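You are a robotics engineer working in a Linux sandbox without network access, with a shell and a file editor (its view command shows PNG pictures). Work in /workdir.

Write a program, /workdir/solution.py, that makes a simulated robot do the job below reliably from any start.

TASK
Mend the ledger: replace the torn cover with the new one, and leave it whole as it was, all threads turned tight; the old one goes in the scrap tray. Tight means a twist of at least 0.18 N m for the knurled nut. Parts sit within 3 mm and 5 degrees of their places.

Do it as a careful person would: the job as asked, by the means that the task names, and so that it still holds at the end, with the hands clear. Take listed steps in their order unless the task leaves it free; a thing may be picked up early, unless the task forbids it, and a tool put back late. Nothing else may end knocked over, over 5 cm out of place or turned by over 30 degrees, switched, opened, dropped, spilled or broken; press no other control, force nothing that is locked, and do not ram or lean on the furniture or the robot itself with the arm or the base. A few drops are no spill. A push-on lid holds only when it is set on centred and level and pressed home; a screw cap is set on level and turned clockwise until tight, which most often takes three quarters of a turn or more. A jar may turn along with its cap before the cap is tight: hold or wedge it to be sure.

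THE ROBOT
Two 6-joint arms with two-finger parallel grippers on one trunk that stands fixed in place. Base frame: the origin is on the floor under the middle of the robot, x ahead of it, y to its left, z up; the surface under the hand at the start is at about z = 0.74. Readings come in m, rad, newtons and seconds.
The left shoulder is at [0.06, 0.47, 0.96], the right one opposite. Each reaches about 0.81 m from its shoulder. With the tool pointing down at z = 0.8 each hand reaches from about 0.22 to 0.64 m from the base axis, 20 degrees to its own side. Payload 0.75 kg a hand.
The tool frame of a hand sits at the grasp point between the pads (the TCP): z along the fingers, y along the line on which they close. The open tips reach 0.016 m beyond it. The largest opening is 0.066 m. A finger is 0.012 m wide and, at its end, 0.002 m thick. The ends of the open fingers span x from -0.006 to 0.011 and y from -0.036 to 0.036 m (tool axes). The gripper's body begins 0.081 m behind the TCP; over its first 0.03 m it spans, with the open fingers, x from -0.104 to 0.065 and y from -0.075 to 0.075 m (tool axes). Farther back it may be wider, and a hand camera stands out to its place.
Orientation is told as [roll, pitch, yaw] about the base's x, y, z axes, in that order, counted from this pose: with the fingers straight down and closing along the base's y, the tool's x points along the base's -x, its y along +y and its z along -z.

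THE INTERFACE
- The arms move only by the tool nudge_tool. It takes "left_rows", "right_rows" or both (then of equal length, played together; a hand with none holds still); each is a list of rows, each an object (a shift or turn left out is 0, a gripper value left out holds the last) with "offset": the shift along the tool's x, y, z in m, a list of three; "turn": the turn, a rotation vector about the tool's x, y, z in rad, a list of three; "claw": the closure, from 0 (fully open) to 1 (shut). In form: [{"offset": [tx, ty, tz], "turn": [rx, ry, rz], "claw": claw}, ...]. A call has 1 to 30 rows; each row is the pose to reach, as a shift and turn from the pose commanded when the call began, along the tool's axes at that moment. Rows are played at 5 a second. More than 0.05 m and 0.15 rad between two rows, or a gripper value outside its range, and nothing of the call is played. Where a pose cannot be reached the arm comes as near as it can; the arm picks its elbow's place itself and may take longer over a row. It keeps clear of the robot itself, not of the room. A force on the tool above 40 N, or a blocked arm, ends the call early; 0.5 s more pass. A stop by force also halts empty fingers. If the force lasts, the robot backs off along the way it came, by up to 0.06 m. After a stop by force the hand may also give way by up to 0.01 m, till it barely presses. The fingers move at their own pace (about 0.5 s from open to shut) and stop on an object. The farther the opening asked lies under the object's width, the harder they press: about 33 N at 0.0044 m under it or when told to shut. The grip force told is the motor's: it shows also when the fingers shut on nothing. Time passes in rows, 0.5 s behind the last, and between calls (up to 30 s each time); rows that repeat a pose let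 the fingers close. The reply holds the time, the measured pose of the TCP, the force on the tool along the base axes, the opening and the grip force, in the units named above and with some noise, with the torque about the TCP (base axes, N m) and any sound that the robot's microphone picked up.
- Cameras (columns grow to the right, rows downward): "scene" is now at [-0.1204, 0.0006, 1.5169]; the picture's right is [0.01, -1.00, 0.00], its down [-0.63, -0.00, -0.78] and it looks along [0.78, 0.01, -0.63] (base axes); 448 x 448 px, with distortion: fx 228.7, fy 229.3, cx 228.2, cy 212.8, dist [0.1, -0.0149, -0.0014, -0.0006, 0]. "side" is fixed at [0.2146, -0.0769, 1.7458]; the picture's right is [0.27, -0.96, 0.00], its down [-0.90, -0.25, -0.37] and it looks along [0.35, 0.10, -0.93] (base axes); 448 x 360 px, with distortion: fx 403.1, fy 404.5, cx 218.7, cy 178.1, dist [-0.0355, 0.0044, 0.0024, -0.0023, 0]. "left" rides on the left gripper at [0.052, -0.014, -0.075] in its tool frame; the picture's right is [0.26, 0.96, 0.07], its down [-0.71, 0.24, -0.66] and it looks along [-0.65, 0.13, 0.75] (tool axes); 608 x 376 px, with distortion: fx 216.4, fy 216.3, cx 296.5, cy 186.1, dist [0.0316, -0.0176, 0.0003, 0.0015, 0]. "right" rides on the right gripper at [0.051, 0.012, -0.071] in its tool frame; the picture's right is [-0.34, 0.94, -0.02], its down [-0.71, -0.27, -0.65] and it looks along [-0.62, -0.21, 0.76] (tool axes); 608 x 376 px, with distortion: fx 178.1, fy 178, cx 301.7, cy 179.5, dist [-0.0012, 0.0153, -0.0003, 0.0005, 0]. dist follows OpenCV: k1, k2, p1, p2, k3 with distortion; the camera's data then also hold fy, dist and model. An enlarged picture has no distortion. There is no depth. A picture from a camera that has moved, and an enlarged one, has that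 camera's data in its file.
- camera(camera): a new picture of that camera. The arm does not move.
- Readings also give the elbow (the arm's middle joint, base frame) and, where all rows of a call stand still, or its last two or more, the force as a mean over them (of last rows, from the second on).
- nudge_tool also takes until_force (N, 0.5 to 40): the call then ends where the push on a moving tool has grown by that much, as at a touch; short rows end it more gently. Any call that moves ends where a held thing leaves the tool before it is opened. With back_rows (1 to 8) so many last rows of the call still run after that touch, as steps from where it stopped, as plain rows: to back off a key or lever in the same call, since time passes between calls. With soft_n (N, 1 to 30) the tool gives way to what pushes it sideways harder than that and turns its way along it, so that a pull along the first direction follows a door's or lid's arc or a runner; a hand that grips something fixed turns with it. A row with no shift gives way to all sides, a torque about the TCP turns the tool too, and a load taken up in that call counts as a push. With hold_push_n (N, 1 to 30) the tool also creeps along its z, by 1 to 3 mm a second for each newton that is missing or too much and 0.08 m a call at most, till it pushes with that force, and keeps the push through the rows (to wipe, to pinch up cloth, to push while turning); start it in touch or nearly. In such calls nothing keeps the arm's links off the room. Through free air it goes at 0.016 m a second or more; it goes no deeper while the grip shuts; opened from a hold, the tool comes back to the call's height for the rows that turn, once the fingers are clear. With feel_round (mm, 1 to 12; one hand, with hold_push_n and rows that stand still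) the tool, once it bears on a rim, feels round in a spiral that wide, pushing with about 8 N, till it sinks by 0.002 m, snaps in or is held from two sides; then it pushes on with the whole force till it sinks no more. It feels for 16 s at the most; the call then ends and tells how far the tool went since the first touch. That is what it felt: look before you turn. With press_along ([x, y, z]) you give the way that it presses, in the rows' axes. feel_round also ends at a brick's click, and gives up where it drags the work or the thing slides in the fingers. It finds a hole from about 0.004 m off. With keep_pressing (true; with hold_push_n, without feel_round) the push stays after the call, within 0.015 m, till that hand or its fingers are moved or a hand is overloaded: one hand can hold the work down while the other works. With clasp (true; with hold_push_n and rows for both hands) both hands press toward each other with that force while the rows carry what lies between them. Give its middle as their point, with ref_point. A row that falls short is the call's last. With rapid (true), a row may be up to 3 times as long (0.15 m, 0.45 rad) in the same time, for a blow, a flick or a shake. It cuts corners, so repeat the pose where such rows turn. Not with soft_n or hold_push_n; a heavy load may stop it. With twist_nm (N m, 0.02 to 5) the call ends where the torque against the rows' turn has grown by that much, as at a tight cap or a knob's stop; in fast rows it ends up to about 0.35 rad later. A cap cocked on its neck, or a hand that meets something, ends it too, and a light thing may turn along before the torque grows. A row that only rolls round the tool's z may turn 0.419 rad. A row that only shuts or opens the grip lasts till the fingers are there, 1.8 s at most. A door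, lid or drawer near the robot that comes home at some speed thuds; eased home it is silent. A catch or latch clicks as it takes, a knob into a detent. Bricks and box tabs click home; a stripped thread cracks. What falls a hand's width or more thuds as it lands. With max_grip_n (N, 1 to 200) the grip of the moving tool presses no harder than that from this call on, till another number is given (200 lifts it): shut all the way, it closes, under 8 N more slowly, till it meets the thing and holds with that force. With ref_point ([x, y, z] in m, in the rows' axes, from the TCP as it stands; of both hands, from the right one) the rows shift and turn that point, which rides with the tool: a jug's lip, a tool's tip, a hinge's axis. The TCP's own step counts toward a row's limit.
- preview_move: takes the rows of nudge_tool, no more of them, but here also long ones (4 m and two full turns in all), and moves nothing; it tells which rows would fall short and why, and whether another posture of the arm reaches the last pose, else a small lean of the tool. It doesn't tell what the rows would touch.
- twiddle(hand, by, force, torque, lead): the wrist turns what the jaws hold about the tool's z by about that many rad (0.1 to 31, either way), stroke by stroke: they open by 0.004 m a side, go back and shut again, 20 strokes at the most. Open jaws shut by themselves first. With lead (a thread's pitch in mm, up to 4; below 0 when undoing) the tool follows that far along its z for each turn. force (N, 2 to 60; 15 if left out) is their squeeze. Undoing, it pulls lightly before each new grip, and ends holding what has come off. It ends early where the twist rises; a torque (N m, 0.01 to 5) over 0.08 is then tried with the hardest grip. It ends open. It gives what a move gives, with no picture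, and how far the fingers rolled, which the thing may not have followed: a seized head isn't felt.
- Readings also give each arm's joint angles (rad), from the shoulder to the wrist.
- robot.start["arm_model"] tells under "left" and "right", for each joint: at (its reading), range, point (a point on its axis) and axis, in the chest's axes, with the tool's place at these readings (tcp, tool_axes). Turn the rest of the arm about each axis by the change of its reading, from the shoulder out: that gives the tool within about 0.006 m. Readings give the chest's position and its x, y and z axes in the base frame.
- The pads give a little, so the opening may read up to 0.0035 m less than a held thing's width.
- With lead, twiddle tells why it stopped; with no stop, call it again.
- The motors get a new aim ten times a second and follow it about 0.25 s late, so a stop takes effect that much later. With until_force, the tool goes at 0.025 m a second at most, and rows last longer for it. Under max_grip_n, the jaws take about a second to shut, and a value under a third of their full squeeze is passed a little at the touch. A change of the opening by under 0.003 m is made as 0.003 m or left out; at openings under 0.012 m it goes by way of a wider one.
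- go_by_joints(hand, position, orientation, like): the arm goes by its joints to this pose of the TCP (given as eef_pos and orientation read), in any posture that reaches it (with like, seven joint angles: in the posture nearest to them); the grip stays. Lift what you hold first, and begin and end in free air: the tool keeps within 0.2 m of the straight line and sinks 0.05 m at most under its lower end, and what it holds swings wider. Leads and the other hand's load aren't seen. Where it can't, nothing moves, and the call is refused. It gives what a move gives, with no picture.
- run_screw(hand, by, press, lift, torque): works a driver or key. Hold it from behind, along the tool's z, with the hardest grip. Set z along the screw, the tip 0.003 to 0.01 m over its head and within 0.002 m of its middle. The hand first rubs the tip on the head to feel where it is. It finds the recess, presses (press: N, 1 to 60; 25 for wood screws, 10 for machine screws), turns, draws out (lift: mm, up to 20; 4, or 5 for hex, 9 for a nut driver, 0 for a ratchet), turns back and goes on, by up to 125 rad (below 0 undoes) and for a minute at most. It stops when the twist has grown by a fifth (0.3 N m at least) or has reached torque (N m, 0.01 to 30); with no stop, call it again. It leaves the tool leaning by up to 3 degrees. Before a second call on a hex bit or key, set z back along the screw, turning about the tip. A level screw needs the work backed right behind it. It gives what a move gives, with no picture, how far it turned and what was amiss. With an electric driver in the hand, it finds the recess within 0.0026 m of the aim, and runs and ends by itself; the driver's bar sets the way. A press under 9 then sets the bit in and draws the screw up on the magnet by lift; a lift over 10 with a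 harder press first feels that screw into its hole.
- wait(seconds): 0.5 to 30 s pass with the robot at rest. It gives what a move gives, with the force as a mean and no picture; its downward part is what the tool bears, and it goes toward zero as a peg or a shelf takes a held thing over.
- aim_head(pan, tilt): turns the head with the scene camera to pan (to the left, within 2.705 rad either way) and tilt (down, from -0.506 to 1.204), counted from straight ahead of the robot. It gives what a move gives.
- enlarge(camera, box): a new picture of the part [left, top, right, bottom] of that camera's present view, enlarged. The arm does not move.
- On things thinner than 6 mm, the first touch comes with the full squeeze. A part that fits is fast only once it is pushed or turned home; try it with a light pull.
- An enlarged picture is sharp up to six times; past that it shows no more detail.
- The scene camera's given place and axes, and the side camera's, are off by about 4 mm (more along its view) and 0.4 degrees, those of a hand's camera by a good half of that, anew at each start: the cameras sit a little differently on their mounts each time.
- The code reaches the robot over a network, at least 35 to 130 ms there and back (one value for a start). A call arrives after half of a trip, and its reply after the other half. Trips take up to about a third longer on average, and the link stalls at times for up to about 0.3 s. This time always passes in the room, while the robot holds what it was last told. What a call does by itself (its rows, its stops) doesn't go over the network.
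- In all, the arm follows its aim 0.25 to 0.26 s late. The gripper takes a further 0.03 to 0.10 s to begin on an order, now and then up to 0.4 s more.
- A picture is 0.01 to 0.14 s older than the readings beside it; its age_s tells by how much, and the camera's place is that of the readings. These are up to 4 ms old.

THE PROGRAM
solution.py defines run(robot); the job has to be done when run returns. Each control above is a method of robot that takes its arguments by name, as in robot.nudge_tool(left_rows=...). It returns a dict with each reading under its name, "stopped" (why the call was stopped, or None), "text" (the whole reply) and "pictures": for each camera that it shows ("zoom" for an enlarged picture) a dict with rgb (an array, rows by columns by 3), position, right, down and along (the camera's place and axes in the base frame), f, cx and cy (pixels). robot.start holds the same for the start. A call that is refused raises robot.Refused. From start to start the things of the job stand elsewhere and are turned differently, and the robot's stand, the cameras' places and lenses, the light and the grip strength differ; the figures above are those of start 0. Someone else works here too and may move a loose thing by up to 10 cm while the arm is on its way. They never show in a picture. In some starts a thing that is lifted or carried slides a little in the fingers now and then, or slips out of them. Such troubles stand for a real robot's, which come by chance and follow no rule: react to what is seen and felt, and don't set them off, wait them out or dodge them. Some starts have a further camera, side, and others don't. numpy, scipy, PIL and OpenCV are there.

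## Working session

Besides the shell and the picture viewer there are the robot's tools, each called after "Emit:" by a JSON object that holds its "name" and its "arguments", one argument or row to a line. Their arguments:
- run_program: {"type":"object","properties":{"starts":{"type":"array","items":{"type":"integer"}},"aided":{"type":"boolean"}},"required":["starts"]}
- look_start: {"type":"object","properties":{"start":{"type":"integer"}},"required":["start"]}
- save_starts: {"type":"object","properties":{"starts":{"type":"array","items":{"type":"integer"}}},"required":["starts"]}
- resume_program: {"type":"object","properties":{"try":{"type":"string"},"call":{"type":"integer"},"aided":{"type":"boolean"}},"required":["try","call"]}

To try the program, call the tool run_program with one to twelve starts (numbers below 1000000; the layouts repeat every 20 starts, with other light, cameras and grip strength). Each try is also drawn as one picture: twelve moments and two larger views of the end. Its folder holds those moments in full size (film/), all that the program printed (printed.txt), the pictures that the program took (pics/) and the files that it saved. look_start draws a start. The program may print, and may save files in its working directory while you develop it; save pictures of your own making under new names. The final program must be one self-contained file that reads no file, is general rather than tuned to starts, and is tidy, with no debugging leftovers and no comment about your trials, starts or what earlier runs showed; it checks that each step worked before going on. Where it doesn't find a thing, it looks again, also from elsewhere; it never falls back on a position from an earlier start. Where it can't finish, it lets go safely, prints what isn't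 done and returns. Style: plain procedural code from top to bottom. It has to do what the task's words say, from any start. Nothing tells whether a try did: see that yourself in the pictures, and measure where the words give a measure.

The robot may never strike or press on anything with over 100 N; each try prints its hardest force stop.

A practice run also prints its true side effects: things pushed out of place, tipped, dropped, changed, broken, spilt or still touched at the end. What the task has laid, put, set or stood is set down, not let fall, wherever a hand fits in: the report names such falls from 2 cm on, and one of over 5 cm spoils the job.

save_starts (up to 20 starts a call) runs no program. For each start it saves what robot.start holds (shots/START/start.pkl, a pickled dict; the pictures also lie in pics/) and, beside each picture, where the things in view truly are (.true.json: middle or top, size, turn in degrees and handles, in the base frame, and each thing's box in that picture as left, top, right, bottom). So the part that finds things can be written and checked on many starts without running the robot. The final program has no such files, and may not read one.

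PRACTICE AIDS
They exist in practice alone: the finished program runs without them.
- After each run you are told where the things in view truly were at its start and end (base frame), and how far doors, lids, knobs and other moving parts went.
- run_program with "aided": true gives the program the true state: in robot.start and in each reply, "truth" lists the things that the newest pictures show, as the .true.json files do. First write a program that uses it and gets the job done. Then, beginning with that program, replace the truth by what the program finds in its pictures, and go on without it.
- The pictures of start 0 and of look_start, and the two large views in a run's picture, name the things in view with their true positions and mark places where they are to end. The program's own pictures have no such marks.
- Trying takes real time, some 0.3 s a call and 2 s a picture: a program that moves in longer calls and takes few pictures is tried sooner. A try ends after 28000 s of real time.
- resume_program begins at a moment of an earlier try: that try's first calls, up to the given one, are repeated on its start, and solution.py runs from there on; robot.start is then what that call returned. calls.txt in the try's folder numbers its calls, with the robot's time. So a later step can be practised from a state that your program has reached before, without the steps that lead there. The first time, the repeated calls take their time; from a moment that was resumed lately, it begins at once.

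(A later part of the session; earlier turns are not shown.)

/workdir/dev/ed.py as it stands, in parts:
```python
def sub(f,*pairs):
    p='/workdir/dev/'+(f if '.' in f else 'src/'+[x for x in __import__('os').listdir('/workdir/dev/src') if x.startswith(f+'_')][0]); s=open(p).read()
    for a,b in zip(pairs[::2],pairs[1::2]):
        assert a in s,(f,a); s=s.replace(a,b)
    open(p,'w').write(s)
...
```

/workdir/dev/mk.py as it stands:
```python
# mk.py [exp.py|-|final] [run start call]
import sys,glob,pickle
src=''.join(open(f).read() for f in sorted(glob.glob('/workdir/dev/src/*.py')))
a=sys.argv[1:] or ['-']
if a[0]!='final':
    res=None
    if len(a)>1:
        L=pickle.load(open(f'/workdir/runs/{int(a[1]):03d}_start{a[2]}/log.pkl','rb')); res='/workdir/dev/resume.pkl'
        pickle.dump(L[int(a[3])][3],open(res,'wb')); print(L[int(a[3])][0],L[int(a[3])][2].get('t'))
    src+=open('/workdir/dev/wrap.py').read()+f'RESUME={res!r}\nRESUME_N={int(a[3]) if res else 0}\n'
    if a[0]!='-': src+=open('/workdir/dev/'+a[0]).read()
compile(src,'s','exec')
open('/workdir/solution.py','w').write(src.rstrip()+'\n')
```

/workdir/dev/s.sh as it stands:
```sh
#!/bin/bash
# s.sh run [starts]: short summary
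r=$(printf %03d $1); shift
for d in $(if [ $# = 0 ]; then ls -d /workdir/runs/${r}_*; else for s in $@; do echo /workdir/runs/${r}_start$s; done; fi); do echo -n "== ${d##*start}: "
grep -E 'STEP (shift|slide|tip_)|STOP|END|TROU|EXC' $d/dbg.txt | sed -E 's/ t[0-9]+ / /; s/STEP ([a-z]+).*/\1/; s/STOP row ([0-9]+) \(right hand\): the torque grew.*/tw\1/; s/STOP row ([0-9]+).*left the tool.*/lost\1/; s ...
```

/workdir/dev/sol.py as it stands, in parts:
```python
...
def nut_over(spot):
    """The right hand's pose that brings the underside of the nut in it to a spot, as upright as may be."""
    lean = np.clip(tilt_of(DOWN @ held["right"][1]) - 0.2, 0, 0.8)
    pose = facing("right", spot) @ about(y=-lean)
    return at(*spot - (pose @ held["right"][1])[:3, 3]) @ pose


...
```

View /workdir/runs/033_start7/film.png

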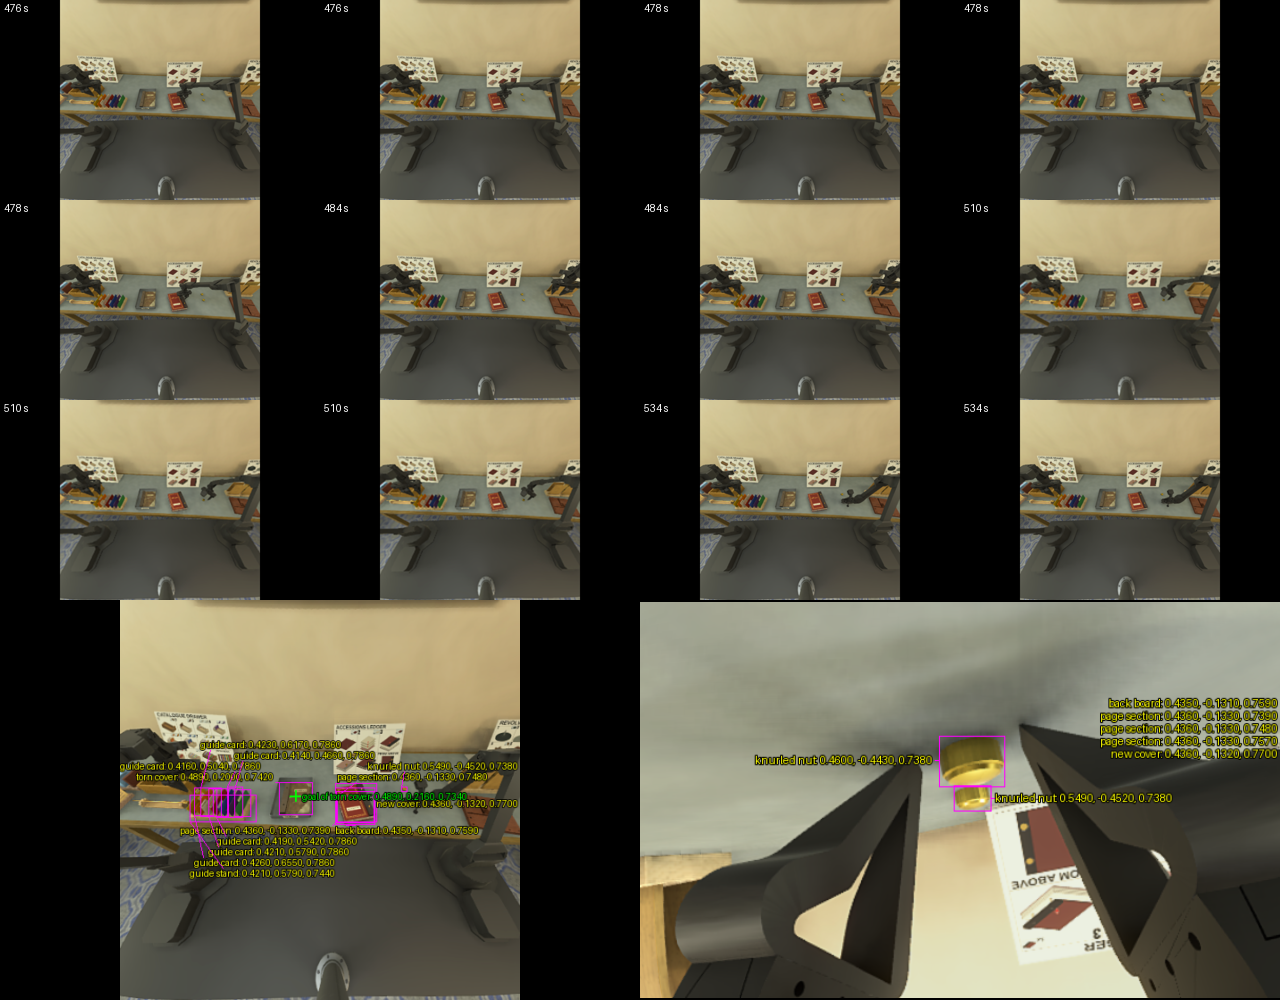

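```bash
cd /workdir/dev; cat /workdir/runs/033_start7/dbg.txt | tail -20; python v.py 33 7 388 393
```

```text
362 t484   fit ledger+ 0.70 327 d [-0.5 -0.1  0.3] [ 0.   0.1 -0. ] -> [ 433.3 -189.8  737.9] 11.4 0.6
362 t484   fit ledger+ 0.47 292 d [ 0.2  0.3 -0.1] [-0.  -1.   0.1] -> [407.5 -61.  737.5] -168.5 0.5
362 t484   fit ledger+ 0.70 327 d [-0.5 -0.1  0.3] [ 0.   0.1 -0. ] -> [ 433.3 -189.8  737.9] 11.4 0.6
362 t484   fit ledger+ 0.47 292 d [ 0.2  0.3 -0.1] [-0.  -1.   0.1] -> [407.5 -61.  737.5] -168.5 0.5
362 t484   fit ledger+ 0.70 327 d [-0.1  0.   0.1] [ 0.  0. -0.] -> [ 433.2 -189.8  738. ] 11.4 0.6
362 t484   fit ledger+ 0.70 327 d [-0.  0.  0.] [ 0.  0. -0.] -> [ 433.2 -189.8  738. ] 11.4 0.6
363 t484   fit tray 0.93 144 d [-0.1 -0.3  0. ] [ 0.   0.  -0.1] -> [468.7 223.2 734. ] -179.0 0.0
363 t484   fit tray 0.93 144 d [0.1 0.3 0. ] [ 0.   0.  -0.1] -> [468.7 223.2 734. ] 1.0 0.0
363 t484   fit tray 0.93 144 d [-0.1 -0.3  0. ] [ 0.   0.  -0.1] -> [468.7 223.2 734. ] -179.0 0.0
363 t484   fit tray 0.93 144 d [0.1 0.3 0. ] [ 0.   0.  -0.1] -> [468.7 223.2 734. ] 1.0 0.0
363 t484   fit tray 0.93 144 d [-0. -0.  0.] [0. 0. 0.] -> [468.7 223.2 734. ] -179.0 0.0
363 t484   fit tray 0.93 144 d [-0.  0.  0.] [ 0.  0. -0.] -> [468.7 223.2 734. ] -179.0 0.0
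368 t495   fit nut0 0.90 14 d [-1.7  3.2 -0.9] [0. 0. 0.] -> [ 448.7 -436.6  736.4] 0.0 0.0
378 t510 RES shot [ 0.4483 -0.4366  0.7436] [ 0.46  -0.443  0.738] 107.0 0
383 t518 RES shot [ 0.4483 -0.4366  0.7436] [ 0.46  -0.443  0.738] 107.0 0
388 t525 RES shot [ 0.4483 -0.4366  0.7436] [ 0.46  -0.443  0.738] 107.0 0
393 t533 STOP row 5 (right hand): the force on the tool passed its limit at 46 N (the readings are from after the stop).
393 t534 TROUBLE the right hand was stopped: stopped in row 5 (right hand): the force on the tool passed its limit at 46 N (the readings are from after the stop); the commanded pose is now the measured one glide
393 t534 EXC Trouble('the right hand was stopped: stopped in row 5 (right hand): the force on the tool passed its limit at 46 N (the readings are from after the stop); the commanded pose is now the measured one') [('experiment', "set_opening(robot,'right',NUT_OPENING); move_over(robot,'rig"), ('glide', 'return follow(robot, hand, path, **options)'), ('follow', 'return play(robot, hand, goals, claws, **options)'), ('play', 'raise Trouble(f"the {hand} hand was stopped: {reply[\'stopped')]
393 t534 END real 35 cpu 5
    388 TRUE back [ 435 -131  759  -79    0] new  [ 436 -132  770  -79    0] knur [ 460 -443  738    0    0] knur [ 549 -452  738    0    0] torn [489 200 742  91   0] scra [489 216 734 -89   0]
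389 set_opening r [ 447.7 -436.4  792.6] F [ 3  0 -2] Mz 0.05 w 43.9 
390 withdraw>glide r [ 447.7 -437.3  856.4] F [ 0  0 -7] Mz 0.09 w 43.9 
391 move_over>travel r [ 441.7 -436.5  863.8] F [ 8  1 -4] Mz 0.05 w 43.9 
392 move_over>glide r [ 440.4 -437.6  782.1] F [-5  1  6] Mz -0.1 w 43.9 
393 glide r [ 439.8 -437.5  763.6] F [-6 -1  4] Mz -0.11 w 43.9 STOP
```

```bash
cd /workdir/dev; cat ed.py; python - <<'E'
from ed import *
sub('h','- 0.2, 0, 0.8)','- 0.2, 0, 0.5)')
E
python mk.py -
```

```text
def sub(f,*pairs):
    p='/workdir/dev/'+(f if '.' in f else 'src/'+[x for x in __import__('os').listdir('/workdir/dev/src') if x.startswith(f+'_')][0]); s=open(p).read()
    for a,b in zip(pairs[::2],pairs[1::2]):
        assert a in s,(f,a); s=s.replace(a,b)
    open(p,'w').write(s)
def put(name,text):
    """replace top-level function name by text ('' removes)"""
    import glob,re
    for p in glob.glob('/workdir/dev/src/*.py'):
        s=open(p).read(); m=re.search(r'^def '+name+r'\(.*?(?=^\S|\Z)',s,re.S|re.M)
        if m:
            s=s[:m.start()]+(text.strip('\n')+'\n\n\n' if text else '')+s[m.end():]
            open(p,'w').write(s.rstrip()+'\n'); return
    raise KeyError(name)
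```

Emit:
{"name": "run_program", "arguments": {
  "starts": [14,15,16,17,19,4,5,18],
  "aided": true
}}

```text
start 14: the program ran to its end; ended at 1338 s after 938 calls; force stops 0; side effects: none; picture: runs/034_start14/film.png
truly, at the start (base frame, m): back board middle [0.423, -0.015, 0.779], turned -103.0 degrees; page section middle [0.423, -0.016, 0.76], turned -103.0 degrees; page section middle [0.423, -0.016, 0.769], turned -103.0 degrees; page section middle [0.423, -0.016, 0.777], turned -103.0 degrees; new cover middle [0.457, -0.093, 0.756], turned -92.0 degrees; knurled nut middle [0.353, -0.059, 0.805], turned 12.0 degrees; knurled nut middle [0.466, -0.085, 0.803], turned -103.0 degrees; torn cover middle [0.423, -0.015, 0.789], turned -103.0 degrees; scrap tray top [0.554, 0.241, 0.753], turned -112.0 degrees; scrap tray middle [0.554, 0.241, 0.767], turned -112.0 degrees
truly, at the end (base frame, m): back board middle [0.402, -0.02, 0.775], turned -111.0 degrees; page section middle [0.401, -0.021, 0.757], turned -111.0 degrees; page section middle [0.401, -0.021, 0.765], turned -111.0 degrees; page section middle [0.401, -0.021, 0.774], turned -111.0 degrees; new cover middle [0.402, -0.02, 0.785], turned -111.0 degrees; knurled nut middle [0.327, -0.054, 0.8], turned 128.0 degrees; knurled nut middle [0.435, -0.096, 0.8], turned 0.0 degrees; torn cover middle [0.552, 0.232, 0.76], turned 68.0 degrees; scrap tray top [0.554, 0.241, 0.753], turned -112.0 degrees; grooved shelf middle [0.424, -0.646, 0.769], turned -95.0 degrees; guide card middle [0.502, 0.645, 0.802], turned -94.0 degrees; guide card middle [0.505, 0.681, 0.802], turned -94.0 degrees; guide card middle [0.507, 0.717, 0.802], turned -94.0 degrees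; partition middle [0.598, -0.612, 0.832], turned -94.0 degrees; guide card middle [0.51, 0.753, 0.802], turned -94.0 degrees; guide card middle [0.513, 0.789, 0.802], turned -94.0 degrees

start 15: the program ran to its end; ended at 1248 s after 879 calls; force stops 0; side effects: none; picture: runs/034_start15/film.png
truly, at the start (base frame, m): back board middle [0.467, -0.163, 0.76], turned -142.0 degrees; page section middle [0.465, -0.165, 0.741], turned -142.0 degrees; page section middle [0.465, -0.164, 0.75], turned -142.0 degrees; page section middle [0.465, -0.164, 0.758], turned -142.0 degrees; new cover middle [0.446, -0.294, 0.738], turned -104.0 degrees; knurled nut middle [0.383, -0.154, 0.785], turned 51.0 degrees; knurled nut middle [0.456, -0.246, 0.786], turned -142.0 degrees; torn cover middle [0.467, -0.163, 0.77], turned -142.0 degrees; scrap tray top [0.525, 0.177, 0.735], turned -102.0 degrees; scrap tray middle [0.525, 0.177, 0.748], turned -102.0 degrees; partition middle [0.531, -0.655, 0.814], turned -96.0 degrees; partition middle [0.577, -0.66, 0.814], turned -96.0 degrees
truly, at the end (base frame, m): back board middle [0.462, -0.171, 0.757], turned -145.0 degrees; page section middle [0.461, -0.173, 0.738], turned -144.0 degrees; page section middle [0.461, -0.173, 0.747], turned -144.0 degrees; page section middle [0.461, -0.173, 0.756], turned -144.0 degrees; new cover middle [0.463, -0.172, 0.767], turned -145.0 degrees; knurled nut middle [0.379, -0.158, 0.782], turned -14.0 degrees; knurled nut middle [0.447, -0.254, 0.782], turned 129.0 degrees; torn cover middle [0.523, 0.175, 0.742], turned 78.0 degrees; scrap tray top [0.525, 0.177, 0.735], turned -102.0 degrees; guide card middle [0.464, 0.609, 0.781], turned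 -96.0 degrees; guide card middle [0.467, 0.643, 0.781], turned -96.0 degrees; guide card middle [0.471, 0.677, 0.781], turned -96.0 degrees; grooved shelf middle [0.363, -0.714, 0.75], turned -96.0 degrees; partition middle [0.531, -0.655, 0.814], turned -96.0 degrees; guide card middle [0.474, 0.711, 0.781], turned -96.0 degrees; guide card middle [0.478, 0.745, 0.781], turned -96.0 degrees

start 16: the program ran to its end; ended at 1132 s after 789 calls; force stops 0; side effects: none; picture: runs/034_start16/film.png
truly, at the start (base frame, m): back board middle [0.449, -0.043, 0.778], turned -105.0 degrees; page section middle [0.449, -0.045, 0.757], turned -105.0 degrees; page section middle [0.449, -0.045, 0.767], turned -105.0 degrees; page section middle [0.449, -0.045, 0.776], turned -105.0 degrees; new cover middle [0.456, -0.226, 0.754], turned -84.0 degrees; knurled nut middle [0.368, -0.09, 0.807], turned -105.0 degrees; knurled nut middle [0.495, -0.124, 0.808], turned 59.0 degrees; torn cover middle [0.449, -0.043, 0.789], turned -105.0 degrees; scrap tray top [0.449, 0.289, 0.75], turned -98.0 degrees; scrap tray middle [0.449, 0.289, 0.764], turned -98.0 degrees; guide card middle [0.352, 0.509, 0.8], turned -63.0 degrees
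truly, at the end (base frame, m): back board middle [0.443, -0.054, 0.776], turned -108.0 degrees; page section middle [0.442, -0.055, 0.755], turned -108.0 degrees; page section middle [0.442, -0.056, 0.764], turned -108.0 degrees; page section middle [0.443, -0.054, 0.774], turned -108.0 degrees; new cover middle [0.443, -0.053, 0.787], turned -108.0 degrees; knurled nut middle [0.36, -0.097, 0.804], turned 172.0 degrees; knurled nut middle [0.485, -0.138, 0.804], turned -81.0 degrees; torn cover middle [0.449, 0.282, 0.759], turned 83.0 degrees; scrap tray top [0.449, 0.289, 0.75], turned -98.0 degrees; guide card middle [0.336, 0.541, 0.8], turned -63.0 degrees; guide card middle [0.319, 0.574, 0.8], turned -63.0 degrees; guide card middle [0.352, 0.509, 0.8], turned -63.0 degrees; guide card middle [0.303, 0.607, 0.8], turned -63.0 degrees; guide card middle [0.286, 0.64, 0.8], turned -63.0 degrees; guide card middle [0.269, 0.673, 0.8], turned -63.0 degrees; guide stand middle [0.302, 0.608, 0.759], turned -63.0 degrees

start 17: the program ran to its end; ended at 1160 s after 822 calls; force stops 0; side effects: none; picture: runs/034_start17/film.png
truly, at the start (base frame, m): back board middle [0.515, -0.082, 0.765], turned -97.0 degrees; page section middle [0.515, -0.084, 0.746], turned -97.0 degrees; page section middle [0.515, -0.084, 0.755], turned -97.0 degrees; page section middle [0.515, -0.084, 0.764], turned -97.0 degrees; new cover middle [0.612, -0.277, 0.745], turned -67.0 degrees; knurled nut middle [0.445, -0.137, 0.793], turned -38.0 degrees; knurled nut middle [0.569, -0.153, 0.792], turned -97.0 degrees; torn cover middle [0.515, -0.082, 0.776], turned -97.0 degrees; scrap tray top [0.518, 0.233, 0.741], turned -61.0 degrees;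 scrap tray middle [0.518, 0.233, 0.755], turned -61.0 degrees
truly, at the end (base frame, m): back board middle [0.517, -0.081, 0.765], turned -97.0 degrees; page section middle [0.516, -0.082, 0.746], turned -97.0 degrees; page section middle [0.516, -0.082, 0.755], turned -97.0 degrees; page section middle [0.516, -0.082, 0.764], turned -97.0 degrees; new cover middle [0.516, -0.082, 0.776], turned -97.0 degrees; knurled nut middle [0.448, -0.137, 0.792], turned -10.0 degrees; knurled nut middle [0.572, -0.151, 0.792], turned -66.0 degrees; torn cover middle [0.523, 0.221, 0.749], turned 119.0 degrees; scrap tray top [0.518, 0.233, 0.741], turned -61.0 degrees; guide card middle [0.424, 0.595, 0.787], turned -90.0 degrees; guide card middle [0.424, 0.629, 0.787], turned -90.0 degrees; guide card middle [0.424, 0.662, 0.787], turned -90.0 degrees; guide card middle [0.424, 0.696, 0.787], turned -90.0 degrees; guide card middle [0.424, 0.73, 0.787], turned -90.0 degrees; guide stand middle [0.424, 0.697, 0.749], turned -90.0 degrees; guide card middle [0.424, 0.764, 0.787], turned -90.0 degrees

start 19: the program ran to its end; ended at 1033 s after 755 calls; force stops 0; side effects: none; picture: runs/034_start19/film.png
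truly, at the start (base frame, m): back board middle [0.423, 0.062, 0.772], turned -93.0 degrees; page section middle [0.423, 0.061, 0.752], turned -93.0 degrees; page section middle [0.423, 0.061, 0.761], turned -93.0 degrees; page section middle [0.423, 0.061, 0.77], turned -93.0 degrees; new cover middle [0.58, -0.249, 0.752], turned -83.0 degrees; knurled nut middle [0.358, 0.004, 0.8], turned 123.0 degrees; knurled nut middle [0.481, -0.004, 0.799], turned -169.0 degrees; torn cover middle [0.423, 0.062, 0.783], turned -93.0 degrees; scrap tray top [0.481, 0.324, 0.748], turned -84.0 degrees; scrap tray middle [0.481, 0.324, 0.76], turned -84.0 degrees
truly, at the end (base frame, m): back board middle [0.423, 0.057, 0.772], turned -93.0 degrees; page section middle [0.423, 0.055, 0.752], turned -93.0 degrees; page section middle [0.423, 0.055, 0.761], turned -93.0 degrees; page section middle [0.423, 0.055, 0.77], turned -93.0 degrees; new cover middle [0.424, 0.057, 0.783], turned -93.0 degrees; knurled nut middle [0.358, -0.003, 0.798], turned -109.0 degrees; knurled nut middle [0.481, -0.009, 0.798], turned -44.0 degrees; torn cover middle [0.483, 0.322, 0.756], turned 97.0 degrees; scrap tray top [0.481, 0.324, 0.748], turned -84.0 degrees; guide card middle [0.464, 0.59, 0.8], turned -102.0 degrees; guide card middle [0.472, 0.628, 0.8], turned -102.0 degrees; guide card middle [0.48, 0.665, 0.8], turned -102.0 degrees; grooved shelf middle [0.356, -0.696, 0.765], turned -107.0 degrees; partition middle [0.534, -0.617, 0.827], turned -95.0 degrees; guide card middle [0.488, 0.702, 0.8], turned -102.0 degrees; partition middle [0.58, -0.621, 0.827], turned -95.0 degrees

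start 4: the program ran to its end; ended at 1204 s after 855 calls; force stops 0; side effects: none; picture: runs/034_start4/film.png
truly, at the start (base frame, m): back board middle [0.414, -0.066, 0.775], turned -82.0 degrees; page section middle [0.415, -0.067, 0.756], turned -82.0 degrees; page section middle [0.415, -0.067, 0.765], turned -82.0 degrees; new cover middle [0.452, -0.14, 0.751], turned -73.0 degrees; knurled nut middle [0.362, -0.135, 0.803], turned -74.0 degrees; knurled nut middle [0.483, -0.119, 0.803], turned -148.0 degrees; torn cover middle [0.414, -0.066, 0.786], turned -82.0 degrees; scrap tray top [0.434, 0.426, 0.748], turned -62.0 degrees; scrap tray middle [0.434, 0.426, 0.762], turned -62.0 degrees
truly, at the end (base frame, m): back board middle [0.417, -0.065, 0.771], turned -82.0 degrees; page section middle [0.417, -0.066, 0.752], turned -82.0 degrees; page section middle [0.417, -0.066, 0.761], turned -82.0 degrees; page section middle [0.417, -0.066, 0.77], turned -82.0 degrees; new cover middle [0.416, -0.065, 0.782], turned -82.0 degrees; knurled nut middle [0.365, -0.135, 0.797], turned 145.0 degrees; knurled nut middle [0.486, -0.118, 0.797], turned 82.0 degrees; torn cover middle [0.435, 0.417, 0.756], turned 119.0 degrees; scrap tray top [0.434, 0.426, 0.748], turned -62.0 degrees; guide card middle [0.32, 0.692, 0.795], turned -84.0 degrees; guide card middle [0.316, 0.726, 0.795], turned -84.0 degrees; scrap tray middle [0.434, 0.426, 0.762], turned -62.0 degrees; guide card middle [0.313, 0.761, 0.795], turned -84.0 degrees; grooved shelf middle [0.469, -0.602, 0.764], turned -82.0 degrees; guide card middle [0.309, 0.795, 0.795], turned -84.0 degrees; guide stand middle [0.309, 0.797, 0.756], turned -84.0 degrees

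start 5: the program ran to its end; ended at 1381 s after 1016 calls; force stops 0; side effects: none; picture: runs/034_start5/film.png
truly, at the start (base frame, m): back board middle [0.462, -0.11, 0.765], turned -84.0 degrees; page section middle [0.462, -0.111, 0.744], turned -84.0 degrees; page section middle [0.462, -0.111, 0.754], turned -84.0 degrees; page section middle [0.462, -0.111, 0.763], turned -84.0 degrees; new cover middle [0.495, -0.151, 0.74], turned -89.0 degrees; knurled nut middle [0.405, -0.181, 0.794], turned 179.0 degrees; knurled nut middle [0.532, -0.168, 0.792], turned -84.0 degrees; torn cover middle [0.462, -0.11, 0.776], turned -84.0 degrees; scrap tray top [0.462, 0.22, 0.736], turned -72.0 degrees; scrap tray middle [0.462, 0.22, 0.75], turned -72.0 degrees
truly, at the end (base frame, m): back board middle [0.46, -0.109, 0.761], turned -83.0 degrees; page section middle [0.46, -0.111, 0.74], turned -83.0 degrees; page section middle [0.46, -0.111, 0.75], turned -83.0 degrees; page section middle [0.46, -0.111, 0.759], turned -83.0 degrees; new cover middle [0.46, -0.11, 0.772], turned -83.0 degrees; knurled nut middle [0.404, -0.181, 0.788], turned 137.0 degrees; knurled nut middle [0.531, -0.166, 0.788], turned -131.0 degrees; torn cover middle [0.464, 0.213, 0.744], turned 108.0 degrees; scrap tray top [0.462, 0.22, 0.736], turned -72.0 degrees; guide card middle [0.356, 0.624, 0.786], turned -84.0 degrees; guide card middle [0.352, 0.661, 0.786], turned -84.0 degrees; guide card middle [0.348, 0.698, 0.786], turned -84.0 degrees; guide card middle [0.345, 0.734, 0.786], turned -84.0 degrees; guide card middle [0.341, 0.771, 0.786], turned -84.0 degrees; guide stand middle [0.345, 0.736, 0.745], turned -84.0 degrees; guide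 card middle [0.337, 0.808, 0.786], turned -84.0 degrees

start 18: the program ran to its end; ended at 1412 s after 1009 calls; force stops 0; side effects: none; picture: runs/034_start18/film.png
truly, at the start (base frame, m): back board middle [0.478, -0.204, 0.763], turned -116.0 degrees; page section middle [0.477, -0.206, 0.744], turned -116.0 degrees; page section middle [0.477, -0.205, 0.753], turned -116.0 degrees; page section middle [0.477, -0.205, 0.762], turned -116.0 degrees; new cover middle [0.51, -0.333, 0.74], turned -120.0 degrees; knurled nut middle [0.395, -0.233, 0.792], turned -116.0 degrees; knurled nut middle [0.507, -0.286, 0.793], turned 131.0 degrees; torn cover middle [0.478, -0.203, 0.774], turned -116.0 degrees; scrap tray top [0.465, 0.159, 0.736], turned -119.0 degrees; scrap tray middle [0.465, 0.159, 0.749], turned -119.0 degrees; partition middle [0.474, -0.743, 0.815], turned -96.0 degrees
truly, at the end (base frame, m): back board middle [0.466, -0.204, 0.76], turned -119.0 degrees; page section middle [0.466, -0.206, 0.74], turned -119.0 degrees; page section middle [0.466, -0.206, 0.749], turned -119.0 degrees; page section middle [0.466, -0.206, 0.758], turned -119.0 degrees; new cover middle [0.466, -0.204, 0.771], turned -119.0 degrees; knurled nut middle [0.381, -0.229, 0.786], turned 169.0 degrees; knurled nut middle [0.489, -0.289, 0.786], turned 65.0 degrees; torn cover middle [0.463, 0.156, 0.744], turned 60.0 degrees; scrap tray top [0.465, 0.159, 0.736], turned -119.0 degrees; guide card middle [0.402, 0.512, 0.787], turned -96.0 degrees; guide card middle [0.406, 0.549, 0.787], turned -96.0 degrees; guide card middle [0.409, 0.586, 0.787], turned -96.0 degrees; guide card middle [0.413, 0.624, 0.787], turned -96.0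 degrees; guide card middle [0.417, 0.661, 0.787], turned -96.0 degrees; guide stand middle [0.413, 0.625, 0.745], turned -96.0 degrees; guide card middle [0.42, 0.698, 0.787], turned -96.0 degrees
```

```bash
cd /workdir/dev; ./s.sh 34; cat /workdir/runs/034_*/printed.txt | head; python vt.py 34; cat vt.py
```

```text
== 14: 93 shift|120 slide|145 shift|430 TROUBLE the new cover sticks on the posts attempt>fit_new_cover>lower_new_cover|938 END real 1409 cpu 57|
== 15: 90 slide|879 END real 1360 cpu 38|
== 16: 90 slide|359 T:take_cover>grip>check_grip|425 lost8|425 T:set_nut_on>move_over>glide|789 END real 1150 cpu 44|
== 17: 90 slide|114 shift|594 T:pick_nut>reach_nut>see_brass|796 shift|822 END real 1191 cpu 46|
== 18: 95 slide|417 T:put_nut_on>set_nut_on>see_brass|456 T:put_nut_on>set_nut_on>see_brass|1009 END real 1532 cpu 68|
== 19: 95 shift|730 shift|755 END real 1080 cpu 45|
== 4: 94 slide|118 slide|830 shift|855 END real 1283 cpu 48|
== 5: 90 shift|116 slide|143 slide|169 shift|372 lost13|372 T:hand_over>move_over>glide|478 TROUBLE the new cover sticks on the posts attempt>fit_new_cover>lower_new_cover|548 lost6|548 T:set_nut_on>move_over>glide|990 shift|1016 END real 1412 cpu 86|
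14 703 fast 4.0 slow 2.85 drag 0.15 grip 33 w 23.7-23.7 +17 +18 +21 +20 +23 +28 24 33 33 36 38 32 46 47
14 924 fast 4.0 slow 2.84 drag 0.14 grip 33 w 23.7-23.7 +13 +10 +13 +16 +15 +13 +14 +16 +17 +25 27 35 39 45
15 622 fast 4.0 slow 3.41 drag 0.11 grip 31 w 24.6-24.6 +8 +10 +6 +10 +4 +6 +6 +11 +15 +20 32 24 40 34
15 865 fast 4.0 slow 3.43 drag 0.11 grip 31 w 24.0-24.3 +10 +9 +11 +4 +7 +5 +7 +8 +10 +17 +26 38 36 48
16 605 fast 4.0 slow 1.20 drag 0.15 grip 32 w 27.6-27.6 15 14 18 +20 +26 16 26 19 30 29 31 38 43 45
16 775 fast 4.0 slow 1.73 drag 0.15 grip 32 w 27.0-27.6 +16 +11 +11 +13 +13 +12 +13 +16 +28 26 22 38 45 51
17 579 fast 4.0 slow 1.99 drag 0.13 grip 33 w 25.5-25.5 25 10 9 14 16 7 23 22 31 31 28 36 40 44
17 786 fast 4.0 slow 2.05 drag 0.13 grip 33 w 25.5-25.5 13 14 18 9 15 15 14 19 +20 +35 37 38 43 55
18 745 fast 4.0 slow 3.42 drag 0.17 grip 31 w 25.2-25.8 +17 +11 +18 +18 +11 +10 +10 +15 +18 +13 +27 40 38 52
18 995 fast 4.0 slow 3.44 drag 0.13 grip 31 w 25.2-25.8 +10 +11 +11 +10 +11 +16 +18 +32 30 21 23 38 41 46
19 557 fast 4.0 slow 1.68 drag 0.13 grip 33 w 25.2-25.7 +5 +14 +11 +11 +8 +11 +17 +16 +18 +29 22 29 35 43
19 720 fast 4.0 slow 1.72 drag 0.12 grip 33 w 25.2-25.7 +12 +9 +6 +12 +11 +9 +9 +9 +20 +23 23 35 41 48
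4 620 fast 4.0 slow 2.54 drag 0.13 grip 32 w 25.1-25.7 +9 +14 +13 +23 +23 +27 26 33 27 28 32 37 50 44
4 820 fast 4.0 slow 2.52 drag 0.12 grip 33 w 25.1-25.1 +12 +10 +16 +10 +10 +14 +8 +10 +7 +12 +13 +21 +40 51
5 761 fast 4.0 slow 2.17 drag 0.16 grip 31 w 26.8-26.8 20 15 +20 +16 +19 +20 +29 30 19 36 26 35 51 52
5 980 fast 4.0 slow 2.20 drag 0.16 grip 30 w 26.3-26.3 17 17 20 +16 +19 +16 +17 +12 +18 +26 24 33 46 46
from lib import *
r=int(sys.argv[1]); import glob
for s in sys.argv[2:] or [d.split('start')[1] for d in sorted(glob.glob(f'/workdir/runs/{r:03d}_*'))]:
    L=load(r,int(s)); seq=[]; n=0
    for i,(nm,kw,rep,_) in enumerate(L):
        who=rep.get('who','')
        if who.endswith('tighten>twist_after'): seq.append((rep['right_joint angles'][6],rep['right_moment'][2],rep['right_gripper_width']*1e3,rep['right_grasp_force']))
        elif who.endswith('put_nut_on>stroke>spin'): n+=(rep['right_joint angles'][6]+2.85)/5.7
        elif seq and 'tighten' not in who:
            a=np.array(seq); d=np.diff(a[:,0]); print(s,i,f'fast {n:.1f} slow {d[(d>0)&(a[1:,3]>5)].sum()/5.7:.2f} drag {np.median(a[:,1]):.2f} grip {a[-1,3]:.0f} w {a[-8:,2].min():.1f}-{a[-8:,2].max():.1f}',' '.join(f"{'+' if dd>.1 else ''}{m*100:.0f}" for m,dd in zip(a[-14:,1],np.r_[0,d][-14:]))); seq=[]; n=0
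```

```bash
cd /workdir/dev; python v.py 34 16 420 445 | cut -c1-220; echo; python v.py 34 5 544 566 | cut -c1-220
```

```text
420 settle>creep r [ 339.8 -388.4  755. ] F [-2 -2  3] Mz 0.05 w 44.4 
    420 TRUE back [ 445  -47  776 -106    0] new  [ 444  -48  787 -106    0] knur [ 328 -393  754    0    0] knur [ 491 -431  754    0    0] torn [449 282 759  83   0] scra [449 289 750 -98   0]
421 settle>creep r [ 339.6 -387.1  757.3] F [ 2  2 -6] Mz -0.05 w 44.4 
422 settle>creep r [ 339.6 -387.5  755.1] F [-1  0  3] Mz 0.06 w 44.4 
423 settle>creep r [ 340.3 -387.4  757.4] F [ 1  2 -6] Mz -0.14 w 44.4 
424 grip>set_opening r [ 340.7 -387.6  757.4] F [2 1 0] Mz -0.06 w 27.0 
425 move_over>glide r [ 342.1 -383.5  843.8] F [2 2 0] Mz -0.09 w 0.0 STOP
    425 TRUE knur [ 329 -396  754    0    0]
426 let_go>set_opening l [ 279.4  515.8 1036. ] F [0 2 0] Mz -0.1 w 47.4 
427 let_go>set_opening r [ 342.4 -384.4  843.6] F [ 4  0 -1] Mz 0.05 w 46.5 
428 regain>glide r [ 341.  -384.6  883.7] F [ 0 -1 -5] Mz 0.03 w 46.5 
429 park>travel l [ 279.4  516.  1036.5] F [ 2 -2 -4] Mz 0.08 w 47.4 
430 park>travel r [ 279.3 -516.1 1035.5] F [ 0  1 -4] Mz -0.15 w 46.5 
437 reach_nut>set_opening r [ 279.1 -515.6 1035.8] F [ 1  2 -1] Mz -0.1 w 43.5 
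438 move_over>travel r [ 342.4 -393.2  871.3] F [ 2 -1  4] Mz 0.09 w 43.5 
439 move_over>glide r [ 338.3 -392.8  790.9] F [ 2 -1  3] Mz 0.1 w 43.5 
442 reach_nut>glide r [ 336.1 -392.1  757.9] F [2 2 4] Mz -0.12 w 43.5 
443 settle>creep r [ 339.7 -389.8  755.6] F [0 0 2] Mz -0.05 w 43.5 
444 settle>creep r [ 342.4 -391.1  758.3] F [ 3  0 -6] Mz 0.07 w 43.5 
445 settle>creep r [ 338.8 -391.   755. ] F [-2  0  3] Mz -0.06 w 43.5 

544 settle>creep r [ 461.1 -482.3  755.6] F [ 3  0 -6] Mz -0.01 w 43.7 
    544 TRUE back [ 432 -114  761  -90    0] new  [ 432 -114  772  -90    0] knur [ 460 -477  739    0    0] knur [ 547 -446  739    0    0] torn [464 213 744 108   0] scra [462 220 736 -72   0]
545 settle>creep r [ 462.4 -483.7  757.2] F [ 7 -1 -6] Mz 0.07 w 43.7 
546 settle>creep r [ 462.4 -482.2  757. ] F [2 0 3] Mz -0.02 w 43.7 
547 grip>set_opening r [ 462.7 -482.2  756.8] F [ 5 -1  0] Mz 0.07 w 26.8 
548 move_over>glide r [ 464.4 -481.7  818.3] F [4 0 0] Mz 0.0 w 0.0 STOP
549 let_go>set_opening l [ 281.   516.6 1034.4] F [0 0 1] Mz -0.03 w 46.5 
550 let_go>set_opening r [ 463.1 -481.8  818.2] F [1 0 0] Mz -0.01 w 46.8 
551 regain>glide r [ 461.1 -481.7  857. ] F [ 0  0 -6] Mz 0.13 w 46.8 
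552 park>travel l [ 279.3  516.5 1035.9] F [ 1  0 -4] Mz 0.0 w 46.5 
553 park>travel r [ 283.7 -516.2 1040.2] F [6 1 3] Mz 0.01 w 46.8 
563 reach_nut>set_opening r [ 282.9 -516.3 1040.2] F [0 0 1] Mz -0.04 w 43.9 
564 move_over>travel r [ 459.8 -489.1  869.1] F [-8 -1  1] Mz -0.17 w 43.9 
565 move_over>glide r [ 460.4 -487.9  790.6] F [ 1 -1  4] Mz -0.09 w 43.9 
```

```bash
cd /workdir/dev; python v.py 34 14 418 460 | cut -c1-200 | grep -v -E 'TRUE' | head -40; grep -E '^(41[0-9]|42[0-9]|43[0-9]) ' /workdir/runs/034_start14/dbg.txt | cut -c1-150;  python v.py 34 5 466 490 | cut -c1-200 | grep -v -E 'TRUE' | head -40
```

```text
418 grip>set_opening r [ 467.7 -285.2  758.2] F [-5 -2  0] Mz 0.01 w 30.1 
419 move_over>glide r [372.5 -30.4 831.5] F [ -7 -11   0] Mz 0.13 w 30.1 
424 lower_new_cover>glide r [399.8 -77.7 817.2] F [2 3 1] Mz -0.09 w 30.1 
425 settle>creep r [402.  -77.1 817.1] F [ 7  7 -3] Mz 0.11 w 30.1 
426 circle_down>creep r [402.  -78.  807.5] F [2 3 1] Mz 0.08 w 30.1 
427 lower_new_cover>creep r [402.6 -77.5 799.3] F [-2 -2  1] Mz 0.08 w 30.1 
428 touch_down>glide r [402.8 -77.1 795. ] F [-1  0  6] Mz -0.02 w 30.1 
429 touch_down>creep r [403.  -77.  792.7] F [ 0  0 12] Mz -0.04 w 30.1 
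430 lower_new_cover>touch_down r [402.9 -77.3 793.5] F [-7 -8 -1] Mz -0.02 w 30.1 
431 let_go>set_opening l [ 282.2  515.8 1040.8] F [1 0 0] Mz 0.03 w 47.4 
432 withdraw>glide r [401.1 -78.  852.2] F [ 0  0 -8] Mz -0.05 w 30.1 
433 regain>travel r [402.1 -77.9 851.5] F [ 5  6 -1] Mz 0.01 w 30.1 
434 move_over>glide r [ 534.  -291.2  776.9] F [1 1 2] Mz -0.04 w 30.1 
435 touch_down>glide r [ 533.3 -290.7  764.2] F [-3 -2  4] Mz 0.04 w 30.1 
436 touch_down>creep r [ 534.1 -290.3  763.6] F [-12  -4  14] Mz -0.15 w 30.1 
437 lay_aside>touch_down r [ 534.  -290.2  763.8] F [-4 -3  0] Mz 0.09 w 30.1 
438 let_go>set_opening r [ 533.5 -290.4  764. ] F [-4 -2 -1] Mz 0.0 w 44.2 
439 let_go>set_opening r [ 532.8 -291.   764. ] F [-4 -2 -1] Mz 0.01 w 47.4 
440 regain>glide r [ 533.1 -290.8  803.2] F [-1  0 -5] Mz -0.01 w 47.4 
441 park>travel l [ 281.2  515.8 1040.7] F [ 2 -1  2] Mz -0.04 w 47.4 
442 withdraw>glide r [ 534.2 -290.3  854.3] F [ 1 -1 -4] Mz -0.03 w 47.4 
443 park>travel r [ 283.1 -516.7 1040.4] F [6 0 3] Mz -0.11 w 47.4 
450 lower_new_cover>set_opening r [ 283.  -516.4 1040.2] F [0 3 0] Mz -0.12 w 65.9 
451 move_over>travel r [345.3 -62.7 869.5] F [ -7 -10   1] Mz 0.0 w 65.9 
452 move_over>glide r [346.7 -61.  840.3] F [0 1 4] Mz -0.04 w 65.9 
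455 withdraw>glide r [346.1 -60.9 854.7] F [ 0  1 -5] Mz -0.07 w 65.9 
456 move_over>travel r [458.3 -96.2 870.2] F [-11 -10  -1] Mz -0.11 w 65.9 
457 move_over>glide r [459.3 -95.7 840.1] F [1 0 4] Mz -0.13 w 65.9 
460 take_cover>set_opening r [459.2 -95.7 839.9] F [ 1  1 -1] Mz -0.03 w 47.0 
410 t563   fit post1 0.71 8 d [ 0.5  0.7 -0.2] [0. 0. 0.] -> [457.7 -94.1 779.5] -17.2 0.0
416 t570   fit new 0.74 132 d [-1.6  0.7 -0.2] [-0.2  0.  -0. ] -> [ 468.9 -284.3  735.7] -1.3 0.2
421 t581   fit new 0.89 98 d [ 0.1 -0.8  0.1] [ 0.3 -0.3  0.1] -> [373.9 -30.9 808. ] -16.8 0.2
423 t582   fit post0 1.00 6 d [ 0.5 -0.2 -0.2] [0. 0. 0.] -> [347.  -60.6 779.6] 0.0 0.0
430 t596 TROUBLE the new cover sticks on the posts attempt>fit_new_cover>lower_new_cover
469 lower_new_cover>glide r [ 433.  -183.6  822.1] F [1 2 2] Mz -0.1 w 33.5 
470 settle>creep r [ 432.1 -185.3  818.9] F [-5 -2  1] Mz 0.11 w 33.5 
471 settle>creep r [ 432.5 -183.9  818.3] F [ 8  6 -5] Mz -0.04 w 33.5 
472 settle>creep r [ 432.9 -185.3  818.5] F [ 7  5 -7] Mz 0.11 w 33.5 
473 settle>creep r [ 431.1 -184.2  818.2] F [ 9  7 -6] Mz -0.08 w 33.5 
474 circle_down>creep r [ 431.8 -185.2  809.8] F [-2 -2  0] Mz 0.15 w 33.5 
475 lower_new_cover>creep r [ 431.7 -184.7  801.7] F [-1 -2  2] Mz 0.11 w 33.5 
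476 touch_down>glide r [ 431.2 -185.1  796.7] F [1 0 5] Mz 0.0 w 33.5 
477 touch_down>creep r [ 431.7 -184.7  796.6] F [-8 -6 19] Mz 0.02 w 33.5 
478 lower_new_cover>touch_down r [ 431.7 -184.7  796.4] F [-2 -1  0] Mz -0.03 w 33.5 
479 let_go>set_opening l [ 280.1  516.1 1035.6] F [ 1 -1  0] Mz 0.04 w 46.5 
480 withdraw>glide r [ 430.1 -186.4  852.6] F [ 0  1 -8] Mz 0.01 w 33.5 
481 regain>travel r [ 430.3 -186.4  853.3] F [-2 -1  0] Mz 0.0 w 33.5 
482 move_over>glide r [ 476.9 -394.1  776.2] F [1 0 2] Mz -0.01 w 33.5 
483 touch_down>glide r [ 478.9 -395.   764.3] F [-10  -2   7] Mz -0.05 w 33.5 
484 touch_down>creep r [ 479.7 -395.   764.5] F [-10  -3  22] Mz -0.05 w 33.5 
485 lay_aside>touch_down r [ 479.5 -394.8  764.3] F [1 1 2] Mz -0.05 w 33.5 
486 let_go>set_opening r [ 479.5 -395.7  764.5] F [-1  0 -1] Mz 0.08 w 43.7 
487 let_go>set_opening r [ 479.6 -395.5  764.4] F [0 0 0] Mz -0.02 w 46.5 
488 regain>glide r [ 480.4 -394.9  804.7] F [ 0  0 -5] Mz -0.03 w 46.5 
489 park>travel l [ 280.   516.4 1035.8] F [ 1  0 -3] Mz -0.03 w 46.5 
490 withdraw>glide r [ 481.3 -394.8  856.9] F [ 1  0 -5] Mz -0.05 w 46.5 
```

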